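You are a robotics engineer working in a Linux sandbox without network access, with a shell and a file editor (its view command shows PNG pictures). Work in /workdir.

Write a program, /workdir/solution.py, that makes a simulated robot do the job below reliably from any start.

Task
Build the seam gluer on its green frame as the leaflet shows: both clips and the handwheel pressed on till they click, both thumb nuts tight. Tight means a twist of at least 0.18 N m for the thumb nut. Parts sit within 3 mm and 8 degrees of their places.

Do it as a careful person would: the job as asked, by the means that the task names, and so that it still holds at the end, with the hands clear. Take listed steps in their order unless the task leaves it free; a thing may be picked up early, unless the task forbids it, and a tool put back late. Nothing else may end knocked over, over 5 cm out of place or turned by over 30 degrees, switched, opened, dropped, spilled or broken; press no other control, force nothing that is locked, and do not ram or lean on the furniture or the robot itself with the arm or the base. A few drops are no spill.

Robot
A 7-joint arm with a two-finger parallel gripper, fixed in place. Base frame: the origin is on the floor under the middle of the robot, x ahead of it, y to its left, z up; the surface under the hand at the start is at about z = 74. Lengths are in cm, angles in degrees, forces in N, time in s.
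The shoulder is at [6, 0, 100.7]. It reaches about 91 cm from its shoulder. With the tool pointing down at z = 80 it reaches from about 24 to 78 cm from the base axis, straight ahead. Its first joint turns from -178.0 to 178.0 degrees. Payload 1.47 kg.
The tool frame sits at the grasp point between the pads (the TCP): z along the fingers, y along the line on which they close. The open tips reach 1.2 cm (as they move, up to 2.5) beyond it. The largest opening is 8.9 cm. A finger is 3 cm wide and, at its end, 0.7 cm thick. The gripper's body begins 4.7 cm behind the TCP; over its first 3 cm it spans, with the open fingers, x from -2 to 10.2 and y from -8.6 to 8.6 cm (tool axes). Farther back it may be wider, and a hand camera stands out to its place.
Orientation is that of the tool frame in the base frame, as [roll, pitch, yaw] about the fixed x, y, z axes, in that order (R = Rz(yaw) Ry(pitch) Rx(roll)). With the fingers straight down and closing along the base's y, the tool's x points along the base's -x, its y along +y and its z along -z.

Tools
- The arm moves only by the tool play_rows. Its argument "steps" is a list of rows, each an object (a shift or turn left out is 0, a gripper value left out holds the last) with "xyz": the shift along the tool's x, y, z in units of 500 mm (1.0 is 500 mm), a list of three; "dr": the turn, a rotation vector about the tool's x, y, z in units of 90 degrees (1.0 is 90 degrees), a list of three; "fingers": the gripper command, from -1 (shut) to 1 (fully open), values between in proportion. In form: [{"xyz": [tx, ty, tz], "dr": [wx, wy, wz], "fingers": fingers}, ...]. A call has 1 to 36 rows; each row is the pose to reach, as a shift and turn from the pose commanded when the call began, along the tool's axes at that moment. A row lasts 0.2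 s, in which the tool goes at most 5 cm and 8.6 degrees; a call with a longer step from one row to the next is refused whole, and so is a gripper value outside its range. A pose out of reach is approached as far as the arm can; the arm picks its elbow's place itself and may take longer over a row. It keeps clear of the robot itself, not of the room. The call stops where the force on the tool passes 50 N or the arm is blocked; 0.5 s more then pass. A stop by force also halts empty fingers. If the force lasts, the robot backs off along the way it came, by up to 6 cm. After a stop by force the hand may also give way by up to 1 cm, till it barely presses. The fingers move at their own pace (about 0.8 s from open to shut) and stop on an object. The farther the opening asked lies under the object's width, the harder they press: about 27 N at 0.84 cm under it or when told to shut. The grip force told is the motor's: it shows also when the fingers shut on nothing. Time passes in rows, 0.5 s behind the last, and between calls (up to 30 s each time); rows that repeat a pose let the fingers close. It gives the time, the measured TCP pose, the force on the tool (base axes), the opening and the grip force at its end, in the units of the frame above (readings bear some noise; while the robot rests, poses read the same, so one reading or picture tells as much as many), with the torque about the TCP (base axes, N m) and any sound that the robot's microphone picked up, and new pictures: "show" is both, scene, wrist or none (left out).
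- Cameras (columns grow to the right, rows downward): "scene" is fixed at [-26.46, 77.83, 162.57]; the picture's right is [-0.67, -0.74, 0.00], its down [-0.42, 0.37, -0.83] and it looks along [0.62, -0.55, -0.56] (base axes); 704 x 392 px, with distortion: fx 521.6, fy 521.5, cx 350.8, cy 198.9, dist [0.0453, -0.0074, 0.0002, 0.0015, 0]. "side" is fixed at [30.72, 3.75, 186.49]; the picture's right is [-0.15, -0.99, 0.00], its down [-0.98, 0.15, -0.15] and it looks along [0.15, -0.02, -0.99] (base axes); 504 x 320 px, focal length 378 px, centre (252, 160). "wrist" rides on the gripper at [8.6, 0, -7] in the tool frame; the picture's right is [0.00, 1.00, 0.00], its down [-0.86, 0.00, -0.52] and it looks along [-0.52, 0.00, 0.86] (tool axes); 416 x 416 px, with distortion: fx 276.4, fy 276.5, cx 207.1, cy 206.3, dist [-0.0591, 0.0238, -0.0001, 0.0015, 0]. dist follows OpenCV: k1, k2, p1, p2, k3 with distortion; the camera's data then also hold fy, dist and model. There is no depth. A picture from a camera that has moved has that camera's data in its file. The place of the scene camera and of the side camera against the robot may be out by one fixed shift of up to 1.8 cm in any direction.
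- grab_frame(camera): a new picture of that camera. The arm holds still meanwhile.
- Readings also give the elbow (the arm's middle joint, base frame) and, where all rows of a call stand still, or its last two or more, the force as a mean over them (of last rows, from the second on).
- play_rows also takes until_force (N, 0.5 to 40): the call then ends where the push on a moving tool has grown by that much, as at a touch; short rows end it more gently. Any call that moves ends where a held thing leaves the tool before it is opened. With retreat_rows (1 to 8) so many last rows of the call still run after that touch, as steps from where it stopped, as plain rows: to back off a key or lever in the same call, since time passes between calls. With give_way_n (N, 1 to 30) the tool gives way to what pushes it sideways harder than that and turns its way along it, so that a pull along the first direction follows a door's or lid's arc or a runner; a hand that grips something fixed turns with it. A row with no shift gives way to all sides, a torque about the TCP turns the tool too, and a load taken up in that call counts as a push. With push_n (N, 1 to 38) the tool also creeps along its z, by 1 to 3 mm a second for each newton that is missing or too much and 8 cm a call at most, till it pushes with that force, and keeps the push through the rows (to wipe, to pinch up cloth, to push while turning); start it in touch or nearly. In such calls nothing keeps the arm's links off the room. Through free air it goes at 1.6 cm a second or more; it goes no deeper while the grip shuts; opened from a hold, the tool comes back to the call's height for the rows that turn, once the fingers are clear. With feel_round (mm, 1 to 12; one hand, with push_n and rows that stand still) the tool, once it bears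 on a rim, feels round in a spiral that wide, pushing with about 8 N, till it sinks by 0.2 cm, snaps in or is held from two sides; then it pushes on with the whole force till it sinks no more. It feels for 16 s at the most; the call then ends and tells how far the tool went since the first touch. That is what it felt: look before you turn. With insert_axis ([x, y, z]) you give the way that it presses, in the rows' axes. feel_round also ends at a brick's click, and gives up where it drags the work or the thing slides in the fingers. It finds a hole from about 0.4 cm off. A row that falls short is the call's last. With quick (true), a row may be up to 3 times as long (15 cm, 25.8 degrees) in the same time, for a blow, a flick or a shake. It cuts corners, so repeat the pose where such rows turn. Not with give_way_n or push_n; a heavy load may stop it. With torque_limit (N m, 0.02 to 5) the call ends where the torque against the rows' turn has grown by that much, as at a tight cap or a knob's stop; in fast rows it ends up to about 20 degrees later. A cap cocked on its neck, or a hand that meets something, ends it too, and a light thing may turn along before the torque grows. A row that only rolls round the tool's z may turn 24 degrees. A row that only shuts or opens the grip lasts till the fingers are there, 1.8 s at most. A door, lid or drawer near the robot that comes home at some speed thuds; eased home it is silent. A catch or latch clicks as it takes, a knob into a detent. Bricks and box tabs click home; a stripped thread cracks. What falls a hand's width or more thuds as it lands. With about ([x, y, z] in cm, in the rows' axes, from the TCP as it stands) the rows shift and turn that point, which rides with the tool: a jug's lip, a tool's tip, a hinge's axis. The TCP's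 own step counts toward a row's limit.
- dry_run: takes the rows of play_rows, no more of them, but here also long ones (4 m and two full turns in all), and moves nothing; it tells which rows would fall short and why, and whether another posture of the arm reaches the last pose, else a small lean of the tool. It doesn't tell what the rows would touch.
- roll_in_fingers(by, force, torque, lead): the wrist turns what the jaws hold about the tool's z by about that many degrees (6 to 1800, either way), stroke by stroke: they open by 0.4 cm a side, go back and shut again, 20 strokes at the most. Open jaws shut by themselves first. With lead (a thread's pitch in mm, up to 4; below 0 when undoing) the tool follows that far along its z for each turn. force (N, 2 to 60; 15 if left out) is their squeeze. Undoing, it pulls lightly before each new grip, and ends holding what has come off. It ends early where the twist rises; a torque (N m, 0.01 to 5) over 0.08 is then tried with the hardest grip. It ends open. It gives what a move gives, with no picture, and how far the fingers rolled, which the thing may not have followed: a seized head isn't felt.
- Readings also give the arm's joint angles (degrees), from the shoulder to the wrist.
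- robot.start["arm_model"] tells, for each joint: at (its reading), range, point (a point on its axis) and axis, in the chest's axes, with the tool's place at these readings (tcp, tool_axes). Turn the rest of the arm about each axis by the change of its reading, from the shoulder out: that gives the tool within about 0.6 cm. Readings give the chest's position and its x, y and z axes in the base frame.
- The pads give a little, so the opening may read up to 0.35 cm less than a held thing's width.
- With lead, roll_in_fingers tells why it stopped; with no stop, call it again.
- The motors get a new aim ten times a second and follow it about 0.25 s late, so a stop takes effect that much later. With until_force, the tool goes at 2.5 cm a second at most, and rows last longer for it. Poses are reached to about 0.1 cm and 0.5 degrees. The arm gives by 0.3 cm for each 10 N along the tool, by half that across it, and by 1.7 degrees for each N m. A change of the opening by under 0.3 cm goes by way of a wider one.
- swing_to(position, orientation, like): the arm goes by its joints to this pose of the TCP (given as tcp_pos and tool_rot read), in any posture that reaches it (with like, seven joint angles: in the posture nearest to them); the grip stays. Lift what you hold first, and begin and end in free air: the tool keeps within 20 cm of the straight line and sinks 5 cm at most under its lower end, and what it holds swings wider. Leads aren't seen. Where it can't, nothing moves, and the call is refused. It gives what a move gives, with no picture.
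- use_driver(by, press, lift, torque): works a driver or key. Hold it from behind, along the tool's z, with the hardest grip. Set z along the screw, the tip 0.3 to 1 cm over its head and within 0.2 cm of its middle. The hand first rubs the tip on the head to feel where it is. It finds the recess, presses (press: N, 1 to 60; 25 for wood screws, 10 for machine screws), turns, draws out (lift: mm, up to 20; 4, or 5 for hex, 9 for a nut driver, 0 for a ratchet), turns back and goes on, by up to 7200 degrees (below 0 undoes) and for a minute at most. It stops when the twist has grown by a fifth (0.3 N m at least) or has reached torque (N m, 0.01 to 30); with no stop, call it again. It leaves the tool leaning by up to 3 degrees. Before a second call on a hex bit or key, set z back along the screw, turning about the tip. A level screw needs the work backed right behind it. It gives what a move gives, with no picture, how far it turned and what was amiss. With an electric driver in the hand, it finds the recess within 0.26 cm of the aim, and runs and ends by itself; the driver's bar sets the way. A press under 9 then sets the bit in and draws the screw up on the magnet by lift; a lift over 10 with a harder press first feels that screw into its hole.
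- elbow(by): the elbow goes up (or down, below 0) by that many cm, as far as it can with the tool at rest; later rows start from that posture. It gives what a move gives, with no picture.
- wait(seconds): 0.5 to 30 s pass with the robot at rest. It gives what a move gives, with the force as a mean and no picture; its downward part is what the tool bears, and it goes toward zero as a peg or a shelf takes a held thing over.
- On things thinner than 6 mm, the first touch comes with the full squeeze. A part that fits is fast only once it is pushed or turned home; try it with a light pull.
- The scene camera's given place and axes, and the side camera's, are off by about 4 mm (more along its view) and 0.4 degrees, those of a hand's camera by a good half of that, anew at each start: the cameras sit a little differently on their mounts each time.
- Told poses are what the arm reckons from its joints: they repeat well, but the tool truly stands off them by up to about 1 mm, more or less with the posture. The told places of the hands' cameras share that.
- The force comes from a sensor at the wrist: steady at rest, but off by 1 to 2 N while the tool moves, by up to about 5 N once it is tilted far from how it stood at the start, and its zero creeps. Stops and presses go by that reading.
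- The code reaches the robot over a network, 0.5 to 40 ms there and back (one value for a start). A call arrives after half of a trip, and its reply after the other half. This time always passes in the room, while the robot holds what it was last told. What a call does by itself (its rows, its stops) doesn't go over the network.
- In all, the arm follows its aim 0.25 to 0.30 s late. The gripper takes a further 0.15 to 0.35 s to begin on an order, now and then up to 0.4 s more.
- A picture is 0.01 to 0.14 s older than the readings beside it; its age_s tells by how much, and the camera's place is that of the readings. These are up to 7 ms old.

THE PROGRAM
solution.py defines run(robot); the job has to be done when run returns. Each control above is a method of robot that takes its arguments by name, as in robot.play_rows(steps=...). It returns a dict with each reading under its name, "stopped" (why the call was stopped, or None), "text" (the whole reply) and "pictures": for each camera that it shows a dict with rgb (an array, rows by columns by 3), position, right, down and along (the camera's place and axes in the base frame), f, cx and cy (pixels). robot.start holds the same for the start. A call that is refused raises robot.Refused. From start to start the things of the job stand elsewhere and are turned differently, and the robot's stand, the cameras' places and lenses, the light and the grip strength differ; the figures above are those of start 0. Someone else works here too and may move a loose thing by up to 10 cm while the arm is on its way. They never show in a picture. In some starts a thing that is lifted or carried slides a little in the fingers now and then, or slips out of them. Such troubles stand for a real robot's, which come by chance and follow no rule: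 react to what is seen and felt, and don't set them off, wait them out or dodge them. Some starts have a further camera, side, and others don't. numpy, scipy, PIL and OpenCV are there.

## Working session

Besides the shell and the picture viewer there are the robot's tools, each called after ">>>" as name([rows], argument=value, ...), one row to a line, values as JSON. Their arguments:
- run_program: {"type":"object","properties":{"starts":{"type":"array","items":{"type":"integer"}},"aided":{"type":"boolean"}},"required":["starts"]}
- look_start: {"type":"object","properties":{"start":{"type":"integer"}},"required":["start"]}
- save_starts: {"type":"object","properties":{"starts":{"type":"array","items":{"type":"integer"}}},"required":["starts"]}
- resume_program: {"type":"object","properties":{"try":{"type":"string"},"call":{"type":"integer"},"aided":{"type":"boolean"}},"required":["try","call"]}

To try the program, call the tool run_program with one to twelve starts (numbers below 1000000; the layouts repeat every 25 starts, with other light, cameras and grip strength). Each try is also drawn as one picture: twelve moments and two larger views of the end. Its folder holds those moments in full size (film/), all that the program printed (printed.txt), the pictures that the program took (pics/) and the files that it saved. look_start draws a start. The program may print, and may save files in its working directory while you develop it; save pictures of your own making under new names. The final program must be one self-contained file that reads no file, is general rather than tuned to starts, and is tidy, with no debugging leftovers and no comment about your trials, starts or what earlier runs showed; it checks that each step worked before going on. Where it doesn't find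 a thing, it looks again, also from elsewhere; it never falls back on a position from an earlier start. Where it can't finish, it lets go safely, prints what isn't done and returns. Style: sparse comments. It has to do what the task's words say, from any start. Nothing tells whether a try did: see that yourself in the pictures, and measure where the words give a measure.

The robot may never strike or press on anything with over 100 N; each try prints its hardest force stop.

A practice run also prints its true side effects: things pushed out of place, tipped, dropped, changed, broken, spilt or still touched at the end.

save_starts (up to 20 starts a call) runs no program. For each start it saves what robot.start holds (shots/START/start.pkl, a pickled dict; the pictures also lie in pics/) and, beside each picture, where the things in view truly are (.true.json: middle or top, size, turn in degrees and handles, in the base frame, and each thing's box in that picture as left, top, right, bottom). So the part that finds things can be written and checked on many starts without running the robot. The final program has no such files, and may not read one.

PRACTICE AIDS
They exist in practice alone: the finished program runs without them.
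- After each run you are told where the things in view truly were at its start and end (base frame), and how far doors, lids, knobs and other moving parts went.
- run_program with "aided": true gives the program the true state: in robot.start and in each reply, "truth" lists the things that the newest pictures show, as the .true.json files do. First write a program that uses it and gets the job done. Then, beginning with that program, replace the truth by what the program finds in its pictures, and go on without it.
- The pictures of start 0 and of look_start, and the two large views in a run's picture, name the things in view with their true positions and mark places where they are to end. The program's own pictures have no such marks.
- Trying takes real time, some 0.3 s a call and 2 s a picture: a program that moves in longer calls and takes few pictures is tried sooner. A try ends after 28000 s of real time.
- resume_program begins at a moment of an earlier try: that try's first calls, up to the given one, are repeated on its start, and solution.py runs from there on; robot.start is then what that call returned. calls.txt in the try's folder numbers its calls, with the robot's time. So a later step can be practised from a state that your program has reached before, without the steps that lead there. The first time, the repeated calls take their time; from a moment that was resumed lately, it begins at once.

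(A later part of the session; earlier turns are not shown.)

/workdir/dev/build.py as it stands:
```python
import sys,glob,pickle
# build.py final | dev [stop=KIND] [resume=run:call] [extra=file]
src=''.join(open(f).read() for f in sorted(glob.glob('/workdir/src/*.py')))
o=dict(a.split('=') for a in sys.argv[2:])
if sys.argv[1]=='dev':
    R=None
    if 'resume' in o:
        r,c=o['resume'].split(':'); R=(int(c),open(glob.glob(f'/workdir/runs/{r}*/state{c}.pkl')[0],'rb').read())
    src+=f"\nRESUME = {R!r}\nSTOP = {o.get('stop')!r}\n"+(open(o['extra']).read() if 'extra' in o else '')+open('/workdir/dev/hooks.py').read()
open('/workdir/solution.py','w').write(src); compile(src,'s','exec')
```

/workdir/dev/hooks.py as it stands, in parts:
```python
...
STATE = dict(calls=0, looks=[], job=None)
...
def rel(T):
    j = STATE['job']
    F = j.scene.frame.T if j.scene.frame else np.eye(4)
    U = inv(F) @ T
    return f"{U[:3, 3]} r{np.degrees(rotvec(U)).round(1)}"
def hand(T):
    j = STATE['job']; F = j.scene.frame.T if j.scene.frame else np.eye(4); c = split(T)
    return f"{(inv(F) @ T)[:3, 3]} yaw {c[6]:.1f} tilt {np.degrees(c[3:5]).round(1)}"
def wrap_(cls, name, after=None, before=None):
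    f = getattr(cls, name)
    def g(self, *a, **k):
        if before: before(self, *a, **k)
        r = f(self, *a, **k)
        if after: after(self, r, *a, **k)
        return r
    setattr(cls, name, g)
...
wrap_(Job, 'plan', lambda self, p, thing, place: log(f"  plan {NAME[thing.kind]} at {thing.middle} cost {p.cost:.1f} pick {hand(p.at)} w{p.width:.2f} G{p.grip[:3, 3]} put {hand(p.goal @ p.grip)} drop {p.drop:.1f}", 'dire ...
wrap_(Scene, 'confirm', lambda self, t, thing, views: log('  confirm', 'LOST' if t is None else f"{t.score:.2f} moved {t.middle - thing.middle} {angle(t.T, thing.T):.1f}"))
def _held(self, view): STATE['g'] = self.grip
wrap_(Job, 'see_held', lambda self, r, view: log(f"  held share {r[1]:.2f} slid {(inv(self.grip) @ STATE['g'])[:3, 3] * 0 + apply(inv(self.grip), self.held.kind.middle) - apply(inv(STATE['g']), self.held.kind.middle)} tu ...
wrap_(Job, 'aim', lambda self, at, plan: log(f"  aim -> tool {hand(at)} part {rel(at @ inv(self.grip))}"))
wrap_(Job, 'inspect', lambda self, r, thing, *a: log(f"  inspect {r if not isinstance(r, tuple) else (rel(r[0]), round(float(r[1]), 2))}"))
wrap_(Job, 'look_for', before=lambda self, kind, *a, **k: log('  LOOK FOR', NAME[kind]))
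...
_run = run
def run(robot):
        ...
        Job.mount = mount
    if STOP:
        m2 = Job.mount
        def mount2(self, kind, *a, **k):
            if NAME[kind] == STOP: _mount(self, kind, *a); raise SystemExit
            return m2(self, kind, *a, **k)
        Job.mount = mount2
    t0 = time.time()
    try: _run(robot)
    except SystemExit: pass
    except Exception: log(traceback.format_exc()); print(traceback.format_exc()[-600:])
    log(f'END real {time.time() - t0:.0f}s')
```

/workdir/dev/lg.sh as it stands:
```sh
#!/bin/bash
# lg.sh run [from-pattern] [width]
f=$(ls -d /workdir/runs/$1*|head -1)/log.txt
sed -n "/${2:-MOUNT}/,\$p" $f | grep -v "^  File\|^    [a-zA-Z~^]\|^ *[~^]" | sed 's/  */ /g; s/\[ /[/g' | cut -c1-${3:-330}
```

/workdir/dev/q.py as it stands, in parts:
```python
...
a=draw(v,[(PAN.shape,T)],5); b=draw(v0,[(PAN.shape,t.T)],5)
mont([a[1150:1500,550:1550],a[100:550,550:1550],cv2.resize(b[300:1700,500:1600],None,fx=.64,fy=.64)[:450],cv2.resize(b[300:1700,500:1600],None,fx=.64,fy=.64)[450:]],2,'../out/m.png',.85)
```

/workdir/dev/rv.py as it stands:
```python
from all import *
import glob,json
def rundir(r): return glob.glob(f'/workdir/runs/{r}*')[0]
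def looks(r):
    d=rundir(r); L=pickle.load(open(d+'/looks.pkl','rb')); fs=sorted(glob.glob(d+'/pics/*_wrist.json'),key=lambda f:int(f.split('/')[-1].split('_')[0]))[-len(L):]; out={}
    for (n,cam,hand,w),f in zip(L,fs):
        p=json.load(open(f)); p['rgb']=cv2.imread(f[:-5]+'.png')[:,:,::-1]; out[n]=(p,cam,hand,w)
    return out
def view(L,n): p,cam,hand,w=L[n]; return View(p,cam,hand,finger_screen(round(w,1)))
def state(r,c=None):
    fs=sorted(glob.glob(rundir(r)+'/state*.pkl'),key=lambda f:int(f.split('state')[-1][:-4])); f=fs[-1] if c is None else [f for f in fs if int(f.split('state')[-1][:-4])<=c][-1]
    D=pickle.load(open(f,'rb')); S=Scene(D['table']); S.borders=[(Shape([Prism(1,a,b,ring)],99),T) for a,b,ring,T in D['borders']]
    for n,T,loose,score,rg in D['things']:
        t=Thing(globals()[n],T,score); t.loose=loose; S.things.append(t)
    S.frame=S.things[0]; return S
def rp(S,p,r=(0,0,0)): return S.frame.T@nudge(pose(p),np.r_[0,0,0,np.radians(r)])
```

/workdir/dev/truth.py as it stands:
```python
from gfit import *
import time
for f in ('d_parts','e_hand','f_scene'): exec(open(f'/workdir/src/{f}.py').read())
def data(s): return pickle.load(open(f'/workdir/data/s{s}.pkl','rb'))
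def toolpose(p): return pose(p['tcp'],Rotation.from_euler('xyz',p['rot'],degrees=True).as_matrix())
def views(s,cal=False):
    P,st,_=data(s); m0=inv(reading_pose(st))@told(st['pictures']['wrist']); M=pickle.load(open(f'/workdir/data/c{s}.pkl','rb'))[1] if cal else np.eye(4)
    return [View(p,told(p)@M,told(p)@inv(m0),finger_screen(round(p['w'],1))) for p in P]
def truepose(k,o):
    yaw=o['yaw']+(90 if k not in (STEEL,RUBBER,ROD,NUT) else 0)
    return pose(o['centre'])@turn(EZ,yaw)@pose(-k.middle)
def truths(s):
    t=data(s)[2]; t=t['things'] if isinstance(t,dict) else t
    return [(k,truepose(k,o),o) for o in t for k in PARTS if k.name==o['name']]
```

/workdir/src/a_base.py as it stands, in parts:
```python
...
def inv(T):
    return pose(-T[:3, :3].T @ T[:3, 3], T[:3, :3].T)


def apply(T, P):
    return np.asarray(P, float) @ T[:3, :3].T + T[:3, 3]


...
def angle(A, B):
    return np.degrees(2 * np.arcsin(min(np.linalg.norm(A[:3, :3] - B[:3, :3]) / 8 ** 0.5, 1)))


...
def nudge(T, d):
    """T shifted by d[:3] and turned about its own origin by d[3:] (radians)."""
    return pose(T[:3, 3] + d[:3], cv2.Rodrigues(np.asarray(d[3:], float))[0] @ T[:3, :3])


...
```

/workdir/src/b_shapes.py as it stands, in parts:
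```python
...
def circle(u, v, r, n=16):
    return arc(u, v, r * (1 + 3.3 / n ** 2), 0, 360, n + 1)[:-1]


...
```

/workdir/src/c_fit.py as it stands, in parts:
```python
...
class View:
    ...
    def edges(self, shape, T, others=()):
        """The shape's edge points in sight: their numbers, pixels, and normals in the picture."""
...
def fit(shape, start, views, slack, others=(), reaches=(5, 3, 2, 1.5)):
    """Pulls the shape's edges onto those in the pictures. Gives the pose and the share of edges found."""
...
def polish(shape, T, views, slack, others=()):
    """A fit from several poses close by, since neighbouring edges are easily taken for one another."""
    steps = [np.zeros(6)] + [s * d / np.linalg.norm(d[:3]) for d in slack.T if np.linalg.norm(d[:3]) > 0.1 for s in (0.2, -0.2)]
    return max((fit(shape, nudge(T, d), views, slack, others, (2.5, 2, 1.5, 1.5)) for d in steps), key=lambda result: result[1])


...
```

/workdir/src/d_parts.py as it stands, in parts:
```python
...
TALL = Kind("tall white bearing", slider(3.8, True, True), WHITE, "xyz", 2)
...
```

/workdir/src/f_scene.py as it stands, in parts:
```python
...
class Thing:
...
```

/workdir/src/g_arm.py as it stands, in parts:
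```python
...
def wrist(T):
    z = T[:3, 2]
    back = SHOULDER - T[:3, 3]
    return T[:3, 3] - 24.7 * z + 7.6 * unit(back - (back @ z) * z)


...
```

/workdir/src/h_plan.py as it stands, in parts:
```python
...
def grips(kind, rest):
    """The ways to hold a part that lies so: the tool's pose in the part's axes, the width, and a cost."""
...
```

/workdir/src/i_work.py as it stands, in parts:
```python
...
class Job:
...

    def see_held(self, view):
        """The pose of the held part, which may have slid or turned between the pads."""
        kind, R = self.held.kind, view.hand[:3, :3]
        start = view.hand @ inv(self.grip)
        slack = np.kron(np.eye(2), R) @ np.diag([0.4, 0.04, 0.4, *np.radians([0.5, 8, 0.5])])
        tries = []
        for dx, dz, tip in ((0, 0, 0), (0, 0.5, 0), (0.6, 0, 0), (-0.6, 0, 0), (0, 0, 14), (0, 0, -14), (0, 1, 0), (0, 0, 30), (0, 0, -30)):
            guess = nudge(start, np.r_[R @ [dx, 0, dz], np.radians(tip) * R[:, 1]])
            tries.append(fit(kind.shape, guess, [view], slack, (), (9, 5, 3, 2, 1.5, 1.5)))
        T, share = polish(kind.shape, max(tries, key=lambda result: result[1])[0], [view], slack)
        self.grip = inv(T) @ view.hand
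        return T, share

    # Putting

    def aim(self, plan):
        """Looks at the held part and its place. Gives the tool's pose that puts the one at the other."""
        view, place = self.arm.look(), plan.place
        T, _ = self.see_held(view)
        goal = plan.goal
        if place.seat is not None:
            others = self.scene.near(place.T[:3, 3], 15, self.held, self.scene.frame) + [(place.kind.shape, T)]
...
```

>>> resume_program(try="011_start2", call=123)

```text
start 2: the program ran to its end; ended at 239 s after 12 calls; force stops 0; side effects: gl mid1 is still touched; picture: runs/012_start2/film.png
truly, at the start (base frame, cm): low bronze bearing middle [43.1, 17.3, 74.9], turned -103.0 degrees; low bronze bearing middle [34.8, 21.0, 74.9], turned 139.0 degrees; tall white bearing middle [48.7, 25.2, 75.9], turned -63.0 degrees; tall white bearing middle [70.9, 49.3, 75.9], turned 91.0 degrees; black pressure block middle [36.5, -3.0, 75.0], turned -51.0 degrees; black pressure block middle [39.8, 27.4, 75.0], turned -131.0 degrees; steel paste roller middle [49.4, -26.3, 77.5], turned 0.0 degrees; red rubber roller middle [56.9, -25.2, 77.5], turned 0.0 degrees; brass metering rod middle [63.4, -24.1, 77.4], turned 0.0 degrees; paste pan middle [61.7, 18.1, 75.8], turned -177.0 degrees; feed table middle [51.5, 39.3, 75.7], turned -84.0 degrees; yellow delivery plate middle [63.7, 39.0, 75.8], turned -90.0 degrees; blue side guide middle [75.3, 35.8, 74.6], turned 148.0 degrees; blue side guide middle [70.8, 26.1, 74.6], turned 96.0 degrees; orange clip middle [72.8, -0.8, 74.7], turned 15.0 degrees; thumb nut middle [67.7, 1.5, 74.7], turned 85.0 degrees
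truly, at the end (base frame, cm): low bronze bearing middle [57.1, -9.2, 78.9], turned -90.0 degrees; low bronze bearing middle [57.1, 5.7, 78.9], turned 90.0 degrees; tall white bearing middle [57.0, -9.1, 81.7], turned -90.0 degrees; tall white bearing middle [56.8, 5.7, 89.3], turned -90.0 degrees; black pressure block middle [36.5, -3.0, 75.0], turned -51.0 degrees; black pressure block middle [39.8, 27.4, 75.0], turned -131.0 degrees; steel paste roller middle [57.0, -2.9, 79.8], turned 0.0 degrees; red rubber roller middle [56.9, -25.2, 77.5], turned 0.0 degrees; brass metering rod middle [59.8, -0.6, 80.6], turned 1.0 degrees; paste pan middle [57.0, -1.6, 76.8], turned -90.0 degrees; feed table middle [51.5, 39.3, 75.7], turned -84.0 degrees; yellow delivery plate middle [63.7, 39.0, 75.8], turned -90.0 degrees; blue side guide middle [75.3, 35.8, 74.6], turned 148.0 degrees; blue side guide middle [70.8, 26.1, 74.6], turned 96.0 degrees; orange clip middle [72.8, -0.8, 74.7], turned 15.0 degrees; thumb nut middle [67.7, 1.5, 74.7], turned 85.0 degrees
a move fell short; trying again
```

```bash
cd /workdir; dev/lg.sh 012 MOUNT 300 | tail -n 20
```

```text
== MOUNT TALL [0. 7.42 5.73] after call 124
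 plan TALL at [70.97 49.46 75.98] cost 3.8 pick [13.45 51.09 5.61] yaw 180.8 tilt [0.7 -37.9] w1.92 G[-0.59 0. 5.48] put [0.59 7.42 11.21] yaw 0.1 tilt [-0. 38.] drop 0.0 direct
 #125 t220 play 30 -> [13.31 51.04 12.35] yaw 180.9 tilt [0.4 -37.6] F[-0.2 -0.1 -0.6] w5.48 q[18 -55 49 -112] 
 #126 look
 confirm 0.84 moved [0.01 -0.16 -0.02] 0.1
 plan TALL at [70.97 49.29 75.97] cost 3.7 pick [13.45 50.93 5.59] yaw 180.7 tilt [0.6 -38. ] w1.92 G[-0.59 0. 5.48] put [0.59 7.42 11.21] yaw 0.1 tilt [-0. 38.] drop 0.0 direct
 #127 t222 play 1 -> [13.32 50.86 12.42] yaw 180.9 tilt [0.5 -37.6] F[0.2 0.5 -0.8] w3.37 q[18 -55 49 -112] 
 #128 t224 play 12 {'until_force': 6} -> [13.32 50.89 6.46] yaw 180.9 tilt [0.5 -37.6] F[-0.1 0.3 -0.5] w3.37 q[16 -57 44 -108] 
 #129 t226 play 5 {'until_force': 5} -> [13.4 50.88 5.45] yaw 180.7 tilt [0.9 -37.8] F[-0.2 0.3 -0.5] w3.37 q[16 -57 43 -107] 
 #130 t228 play 2 -> [13.4 50.88 5.47] yaw 180.7 tilt [0.9 -37.8] F[-0.1 0.4 -0.5] w1.91 q[16 -57 43 -107] 
 #131 t229 play 5 -> [13.35 50.9 12.41] yaw 180.7 tilt [0.9 -37.8] F[0.1 0.7 -0.9] w1.91 q[18 -54 48 -111] 
 #132 t237 play 36 -> [0.57 7.49 19.19] yaw 0.1 tilt [-0.4 31.8] F[0.4 -0.4 0.1] w1.91 q[9 -2 107 8] 
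 #133 t238 play 1 -> [0.65 7.44 18.97] yaw 0.1 tilt [-0.4 37.6] F[0.4 0.2 0.2] w1.91 q[9 -2 117 8] 
 #134 look
 held share 0.72 slid [0.17 -0.02 0.03] turned [-0.1 9.7 -0.4] part [0.46 7.42 13.47] r[15.6 0.1 -178.8]
 aim -> tool [1.17 7.4 11.1 ] yaw -0.3 tilt [-0.1 47.4] part [0.05 7.38 5.74] r[0.1 0.1 -180. ]
 #135 t239 play 2 -> [0.67 7.45 18.78] yaw -0.2 tilt [-0.4 42.5] F[0.2 -0.1 0.4] w1.91 q[7 -2 136 8] out of reach, approached as far as the arm can: row 2 (row 2: the arm is stretched; short by 0.5 cm and 5.0 degrees)
 MISHAP a move fell short
END real 42s
```

```bash
cd /workdir; for r in 010 011 012; do echo $r; grep -h "MOUNT\|held share" runs/${r}*/log.txt | sed 's/  */ /g; s/\[ /[/g' | cut -c1-120; done; cat > dev/v1.py <<'E'
from rv import *
import sys
L=looks(sys.argv[1]); ims=[cv2.resize(L[int(n)][0]['rgb'][:,:,::-1],None,fx=1.5,fy=1.5,interpolation=cv2.INTER_CUBIC) for n in sys.argv[2:]]
while len(ims)%2 and len(ims)>1: ims.append(0*ims[0])
cv2.imwrite('/workdir/out/m.png',np.vstack([np.hstack(ims[i:i+2]) for i in range(0,len(ims),2)]))
E
cd dev; python v1.py 012 126 134; cat all.py mont.py
```

```text
010
== MOUNT PAN [0. 0. 0.93] after call 33
 held share 0.51 slid [-0.17 -0.04 -0.13] turned [-0.3 0.1 0.1] part [0.14 -0.16 8.38] r[0.4 -0.4 -0. ]
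011
== MOUNT PAN [0. 0. 0.93] after call 33
 held share 0.53 slid [-0.05 -0.06 0.12] turned [0.9 -0.5 0.2] part [-0.13 -0.01 8.22] r[-0.5 1. -0. ]
== MOUNT LOW [0. -7.42 3.93] after call 47
 held share 0.62 slid [0.01 -0.02 -0.04] turned [0.2 1.1 0.2] part [0.11 -7.48 13.46] r[0.2 -1.2 -0.3]
== MOUNT LOW [0. 7.42 3.93] after call 62
 held share 0.64 slid [-0.06 -0.07 -0.01] turned [0. 0.9 0.1] part [0.03 7.44 13.58] r[-0. -1. -0.1]
== MOUNT STEEL [0. 0. 5.67] after call 77
 held share 0.58 slid [-0.47 -0.02 -0.01] turned [-0. 1.1 -0.1] part [0.14 0.36 14.11] r[-0.8 0. 0.2]
 held share 0.58 slid [0. -0. -0.] turned [-0.1 -0. -0. ] part [0.08 -0.05 14.04] r[0. 0.4 0. ]
== MOUNT ROD [2.76 0. 6.55] after call 94
 held share 0.61 slid [-0.05 -0. -0.06] turned [-0. -0. -0.2] part [2.8 0.07 14.18] r[-0.2 -0. 0. ]
== MOUNT TALL [0. -7.42 5.73] after call 109
 held share 0.76 slid [-0.02 0.01 0.03] turned [0. 0.6 -0.4] part [0.02 -7.36 13.43] r[0. -0.8 0.4]
== MOUNT TALL [0. 7.42 5.73] after call 124
012
== MOUNT TALL [0. 7.42 5.73] after call 124
 held share 0.72 slid [0.17 -0.02 0.03] turned [-0.1 9.7 -0.4] part [0.46 7.42 13.47] r[15.6 0.1 -178.8]
from truth import *
for f in ('g_arm','h_plan','i_work'): exec(open(f'/workdir/src/{f}.py').read())
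NAME={v:n for n,v in list(globals().items()) if isinstance(v,Kind) and n.isupper()}
def describe(T):
    c=split(T); return f"yaw {c[6]:.0f} tilt {np.degrees(np.linalg.norm(c[3:6])):.0f}"
import sys, cv2, numpy as np
def mont(files, cols, out, scale=1.0):
    ims=[cv2.imread(f) if isinstance(f,str) else f for f in files]
    ims=[cv2.resize(i,None,fx=scale,fy=scale,interpolation=cv2.INTER_CUBIC) if scale!=1 else i for i in ims]
    h=max(i.shape[0] for i in ims); w=max(i.shape[1] for i in ims)
    rows=(len(ims)+cols-1)//cols
    M=np.zeros((rows*h,cols*w,3),np.uint8)
    for k,i in enumerate(ims):
        r,c=divmod(k,cols); M[r*h:r*h+i.shape[0],c*w:c*w+i.shape[1]]=i
    cv2.imwrite(out,M)
if __name__=='__main__':
    mont(sys.argv[4:],int(sys.argv[1]),sys.argv[3],float(sys.argv[2]))
```

View /workdir/out/m.png

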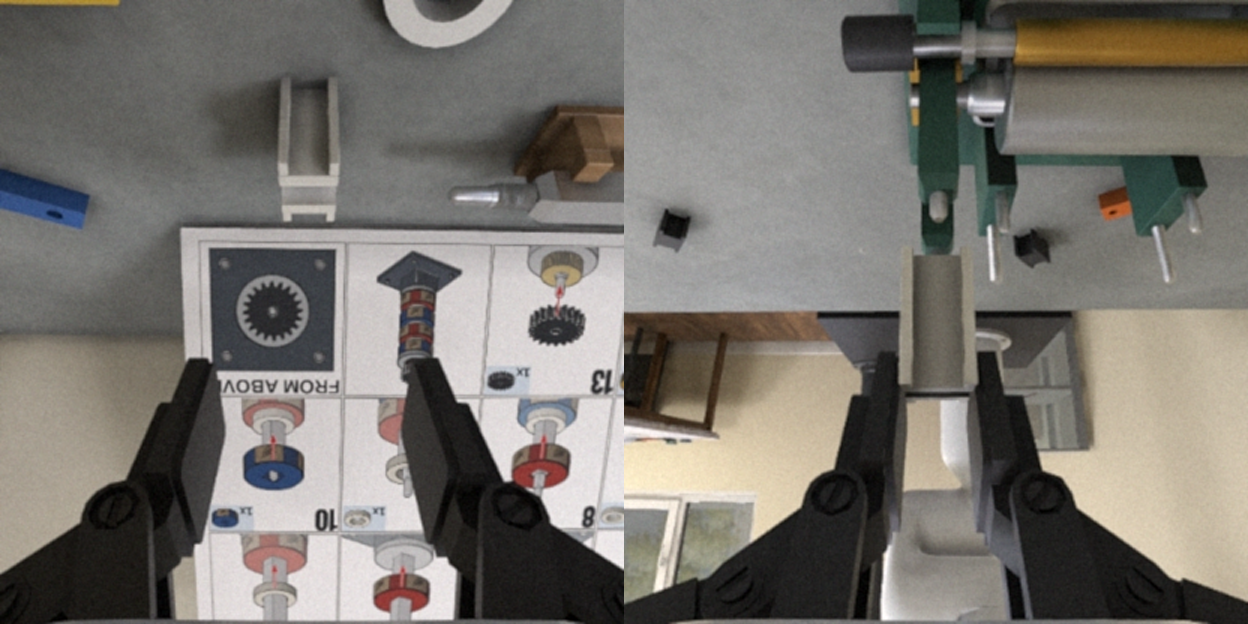

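```bash
cd /workdir/dev; cat truth.py; cat > v2.py <<'E'
from rv import *
L=looks('012'); S=state('012'); v=view(L,134)
G=[g for g,w,c in grips(TALL,0) if np.linalg.norm(g[:3,3]-[-0.59,0,5.48])<0.05 and abs(g[1,0])<0.1]
print(len(G))
T0=v.hand@inv(G[0])
j=Job.__new__(Job); j.held=Thing(TALL,T0); j.grip=G[0]
T,sh=j.see_held(v)
R=v.hand[:3,:3]
for a in range(-20,21,5):
    sl=np.kron(np.eye(2), R) @ np.diag([0.4, 0.04, 0.4, *np.radians([0.5, 0.01, 0.5])])
    U,s=fit(TALL.shape,nudge(T0,np.r_[0,0,0,np.radians(a)*R[:,1]]),[v],sl,(),(9,5,3,2,1.5,1.5)); print(a,round(s,2),(inv(v.hand)@U)[:3,3]-(inv(v.hand)@T0)[:3,3])
ims=[]
for U in (T0,T):
    im=cv2.resize(v.rgb[:,:,::-1].astype(np.uint8),None,fx=4,fy=4,interpolation=cv2.INTER_CUBIC)
    k,uv,n,o=v.edges(TALL.shape,U)
    for p in uv: cv2.circle(im,tuple(np.round(p*4+1.5).astype(int)),1,(0,0,255),-1)
    ims.append(im[600:1150,600:1100])
cv2.imwrite('../out/m.png',np.hstack(ims))
E
python v2.py
```

```text
from gfit import *
import time
for f in ('d_parts','e_hand','f_scene'): exec(open(f'/workdir/src/{f}.py').read())
def data(s): return pickle.load(open(f'/workdir/data/s{s}.pkl','rb'))
def toolpose(p): return pose(p['tcp'],Rotation.from_euler('xyz',p['rot'],degrees=True).as_matrix())
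def views(s,cal=False):
    P,st,_=data(s); m0=inv(reading_pose(st))@told(st['pictures']['wrist']); M=pickle.load(open(f'/workdir/data/c{s}.pkl','rb'))[1] if cal else np.eye(4)
    return [View(p,told(p)@M,told(p)@inv(m0),finger_screen(round(p['w'],1))) for p in P]
def truepose(k,o):
    yaw=o['yaw']+(90 if k not in (STEEL,RUBBER,ROD,NUT) else 0)
    return pose(o['centre'])@turn(EZ,yaw)@pose(-k.middle)
def truths(s):
    t=data(s)[2]; t=t['things'] if isinstance(t,dict) else t
    return [(k,truepose(k,o),o) for o in t for k in PARTS if k.name==o['name']]
2
-20 0.24 [ 0.248  0.162 -0.46 ]
-15 0.2 [-0.523  0.116 -0.426]
-10 0.22 [-0.489  0.094 -0.248]
-5 0.27 [-0.114 -0.327  0.103]
0 0.24 [-0.064 -0.302 -0.199]
5 0.3 [-0.155  0.03   0.031]
10 0.33 [-0.666  0.014  0.032]
15 0.31 [-0.175  0.016 -0.014]
20 0.29 [-0.509  0.034 -0.036]
```

View /workdir/out/m.png

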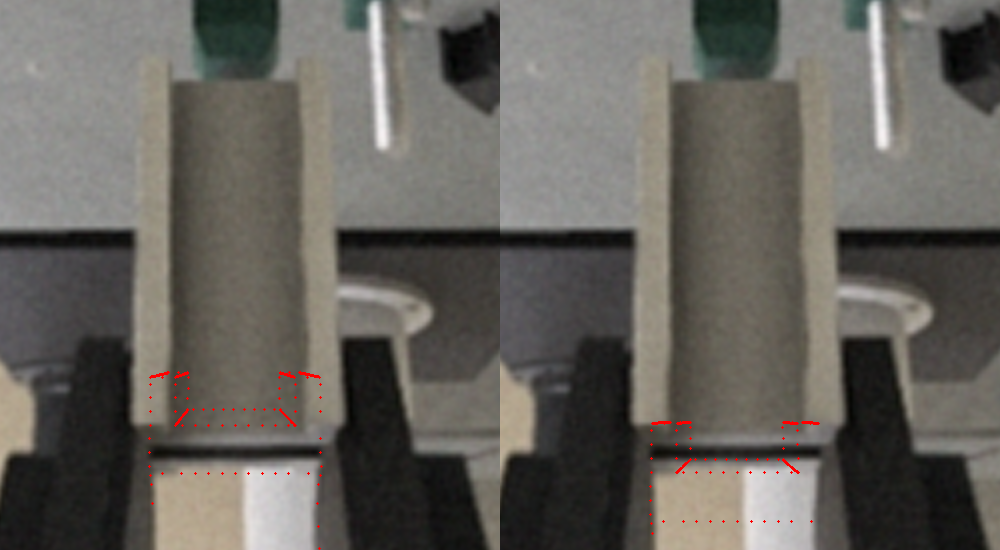

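```bash
cd /workdir/dev; sed -i 's/G\[0\]/G[1]/g' v2.py; python v2.py
```

```text
2
-20 0.47 [-0.479  0.005  0.283]
-15 0.53 [-0.405 -0.001  0.356]
-10 0.54 [-0.186  0.002  0.222]
-5 0.61 [-0.099 -0.004 -0.027]
0 0.66 [ 0.045 -0.013 -0.164]
5 0.68 [ 0.186  0.004 -0.271]
10 0.69 [ 0.335 -0.004 -0.468]
15 0.67 [ 0.477 -0.004 -0.511]
20 0.63 [ 0.604 -0.002 -0.597]
```

View /workdir/out/m.png

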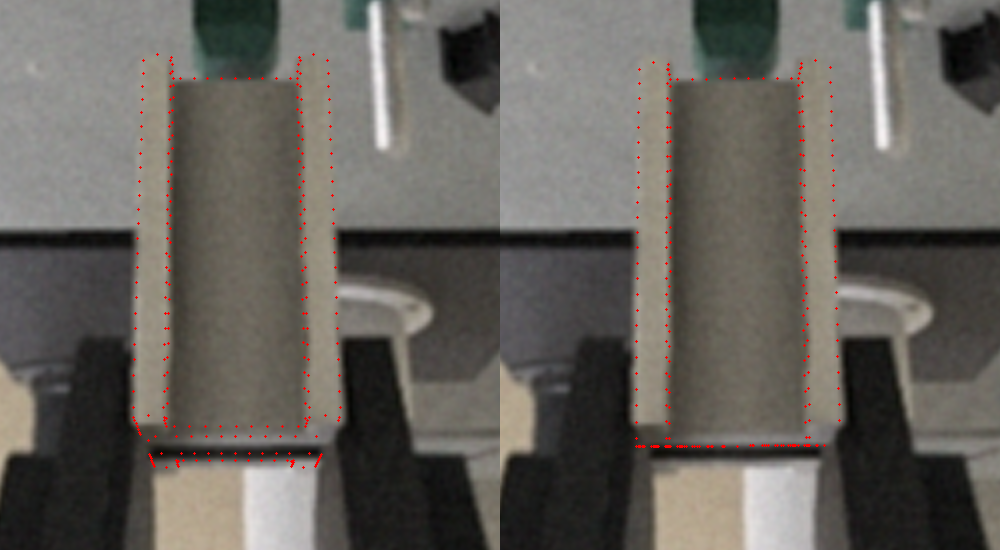

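```bash
cd /workdir; python - <<'E'
p='src/i_work.py'; s=open(p).read()
old=s[s.index("    def see_held(self, view):"):s.index("    # Putting")]
new='''    def see_held(self, view):
        """The pose of the held part. It is taken to have slid or turned between the pads only on clear signs."""
        shape, R = self.held.kind.shape, view.hand[:3, :3]
        start = view.hand @ inv(self.grip)
        firm, loose = (np.kron(np.eye(2), R) @ np.diag([along, 0.04, deep, *np.radians([0.4, tip, 0.4])])
                       for along, deep, tip in ((0.2, 0.06, 0.3), (0.4, 0.4, 6)))
        T, share = polish(shape, fit(shape, start, [view], firm, (), (7, 5, 3, 2, 1.5))[0], [view], firm)
        guesses = [nudge(start, np.r_[R @ [dx, 0, dz], np.radians(tip) * R[:, 1]]) for dx, dz, tip in (
            (0, 0, 0), (0, 0.5, 0), (0.6, 0, 0), (-0.6, 0, 0), (0, 0, 14), (0, 0, -14), (0, 1, 0), (0, 0, 30), (0, 0, -30))]
        slid = max((fit(shape, guess, [view], loose, (), (9, 5, 3, 2, 1.5, 1.5)) for guess in guesses), key=lambda result: result[1])
        slid = polish(shape, slid[0], [view], loose)
        self.debug = share, slid[1], apply(inv(view.hand), apply(slid[0], self.held.kind.middle)) - apply(inv(view.hand), apply(T, self.held.kind.middle)), angle(T, slid[0])
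        if slid[1] > 1.2 * share:
            T, share = slid
        self.grip = inv(T) @ view.hand
        return T, share

'''
s=s.replace(old,new)
open(p,'w').write(s)
p='dev/hooks.py'; s=open(p).read()
s=s.replace('''part {rel(r[0])}"), _held)''','''part {rel(r[0])} | slidfit {self.debug[0]:.2f} {self.debug[1]:.2f} {self.debug[2]} {self.debug[3]:.1f} {err(self.held.kind, r[0])}"), _held)''')
s=s.replace('''def wrap_(cls''','''def err(kind, T):
    tr = STATE.get('truth')
    if not tr: return ''
    tr = tr['things'] if isinstance(tr, dict) else tr
    c = [np.array(o['centre']) - apply(T, kind.middle) for o in tr if o['name'] == kind.name]
    return f"TRUE-EST {min(c, key=np.linalg.norm)}" if c else ''
class Spy:
    def __init__(self, r): self.r = r
    def __getattr__(self, n): return getattr(self.r, n)
    def grab_frame(self, **k):
        x = self.r.grab_frame(**k); STATE['truth'] = x.get('truth'); return x
def wrap_(cls''',1)
s=s.replace("try: _run(robot)","try: _run(Spy(robot))")
s=s.replace('''{angle(t.T, thing.T):.1f}"))''','''{angle(t.T, thing.T):.1f} {err(t.kind, t.T)}"))''')
s=s.replace('''round(float(r[1]), 2))}"))''','''round(float(r[1]), 2))} {err(thing.kind, r[0])}"))''')
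open(p,'w').write(s)
E
python dev/build.py dev resume=011:124; python -c "
import json,glob
print(open(glob.glob('/workdir/shots/0/pics/*wrist.true.json')[0]).read()[:700])"
```

```text
{"time_s": 0.0, "things": [{"name": "low bronze bearing", "centre": [36.7, 4.9, 74.9], "size": [1.9, 3.2, 1.8], "yaw": -95.0, "tilt": 0, "foot_top_z": [74.0, 75.8], "box": [398, 96, 420, 119]}, {"name": "low bronze bearing", "centre": [81.6, 21.3, 74.9], "size": [1.9, 3.2, 1.8], "yaw": -66.0, "tilt": 0, "foot_top_z": [74.0, 75.8], "box": [399, 290, 412, 306]}, {"name": "tall white bearing", "centre": [37.3, -12.2, 75.9], "size": [1.9, 3.2, 3.8], "yaw": -20.0, "tilt": 0, "foot_top_z": [74.0, 77.8], "box": [293, 99, 324, 124]}, {"name": "tall white bearing", "centre": [68.4, -3.3, 75.9], "size": [1.9, 3.2, 3.8], "yaw": 4.0, "tilt": 0, "foot_top_z": [74.0, 77.8], "box": [311, 252, 328, 266]}, {
```

>>> resume_program(try="011_start2", call=123, aided=true)

```text
start 2: the program ran to its end; ended at 883 s after 254 calls; force stops 0; side effects: none; picture: runs/013_start2/film.png
truly, at the start (base frame, cm): low bronze bearing middle [43.1, 17.3, 74.9], turned -103.0 degrees; low bronze bearing middle [34.8, 21.0, 74.9], turned 139.0 degrees; tall white bearing middle [48.7, 25.2, 75.9], turned -63.0 degrees; tall white bearing middle [70.9, 49.3, 75.9], turned 91.0 degrees; black pressure block middle [36.5, -3.0, 75.0], turned -51.0 degrees; black pressure block middle [39.8, 27.4, 75.0], turned -131.0 degrees; steel paste roller middle [49.4, -26.3, 77.5], turned 0.0 degrees; red rubber roller middle [56.9, -25.2, 77.5], turned 0.0 degrees; brass metering rod middle [63.4, -24.1, 77.4], turned 0.0 degrees; paste pan middle [61.7, 18.1, 75.8], turned -177.0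 degrees; feed table middle [51.5, 39.3, 75.7], turned -84.0 degrees; yellow delivery plate middle [63.7, 39.0, 75.8], turned -90.0 degrees; blue side guide middle [75.3, 35.8, 74.6], turned 148.0 degrees; blue side guide middle [70.8, 26.1, 74.6], turned 96.0 degrees; orange clip middle [72.8, -0.8, 74.7], turned 15.0 degrees; thumb nut middle [67.7, 1.5, 74.7], turned 85.0 degrees
truly, at the end (base frame, cm): low bronze bearing middle [57.1, -9.2, 78.9], turned -90.0 degrees; low bronze bearing middle [57.1, 5.7, 78.9], turned 90.0 degrees; tall white bearing middle [57.0, -9.1, 81.7], turned -90.0 degrees; tall white bearing middle [57.1, 5.8, 81.7], turned -90.0 degrees; black pressure block middle [57.1, -9.1, 84.7], turned -90.0 degrees; black pressure block middle [57.1, 5.7, 84.7], turned -90.0 degrees; steel paste roller middle [57.0, -2.9, 79.8], turned 0.0 degrees; red rubber roller middle [57.1, -1.8, 83.6], turned 0.0 degrees; brass metering rod middle [59.8, -0.6, 80.6], turned 1.0 degrees; paste pan middle [57.0, -1.6, 76.8], turned -90.0 degrees; feed table middle [51.5, -1.6, 81.7], turned 90.0 degrees; yellow delivery plate middle [63.1, -1.6, 81.4], turned -90.0 degrees; blue side guide middle [51.6, 2.8, 82.6], turned 90.0 degrees; blue side guide middle [51.5, -6.1, 82.6], turned 91.0 degrees; orange clip middle [57.0, -9.1, 86.6], turned 88.0 degrees; thumb nut middle [50.1, -6.1, 84.3], turned 103.0 degrees
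a move fell short; trying again
a move fell short; trying again
```

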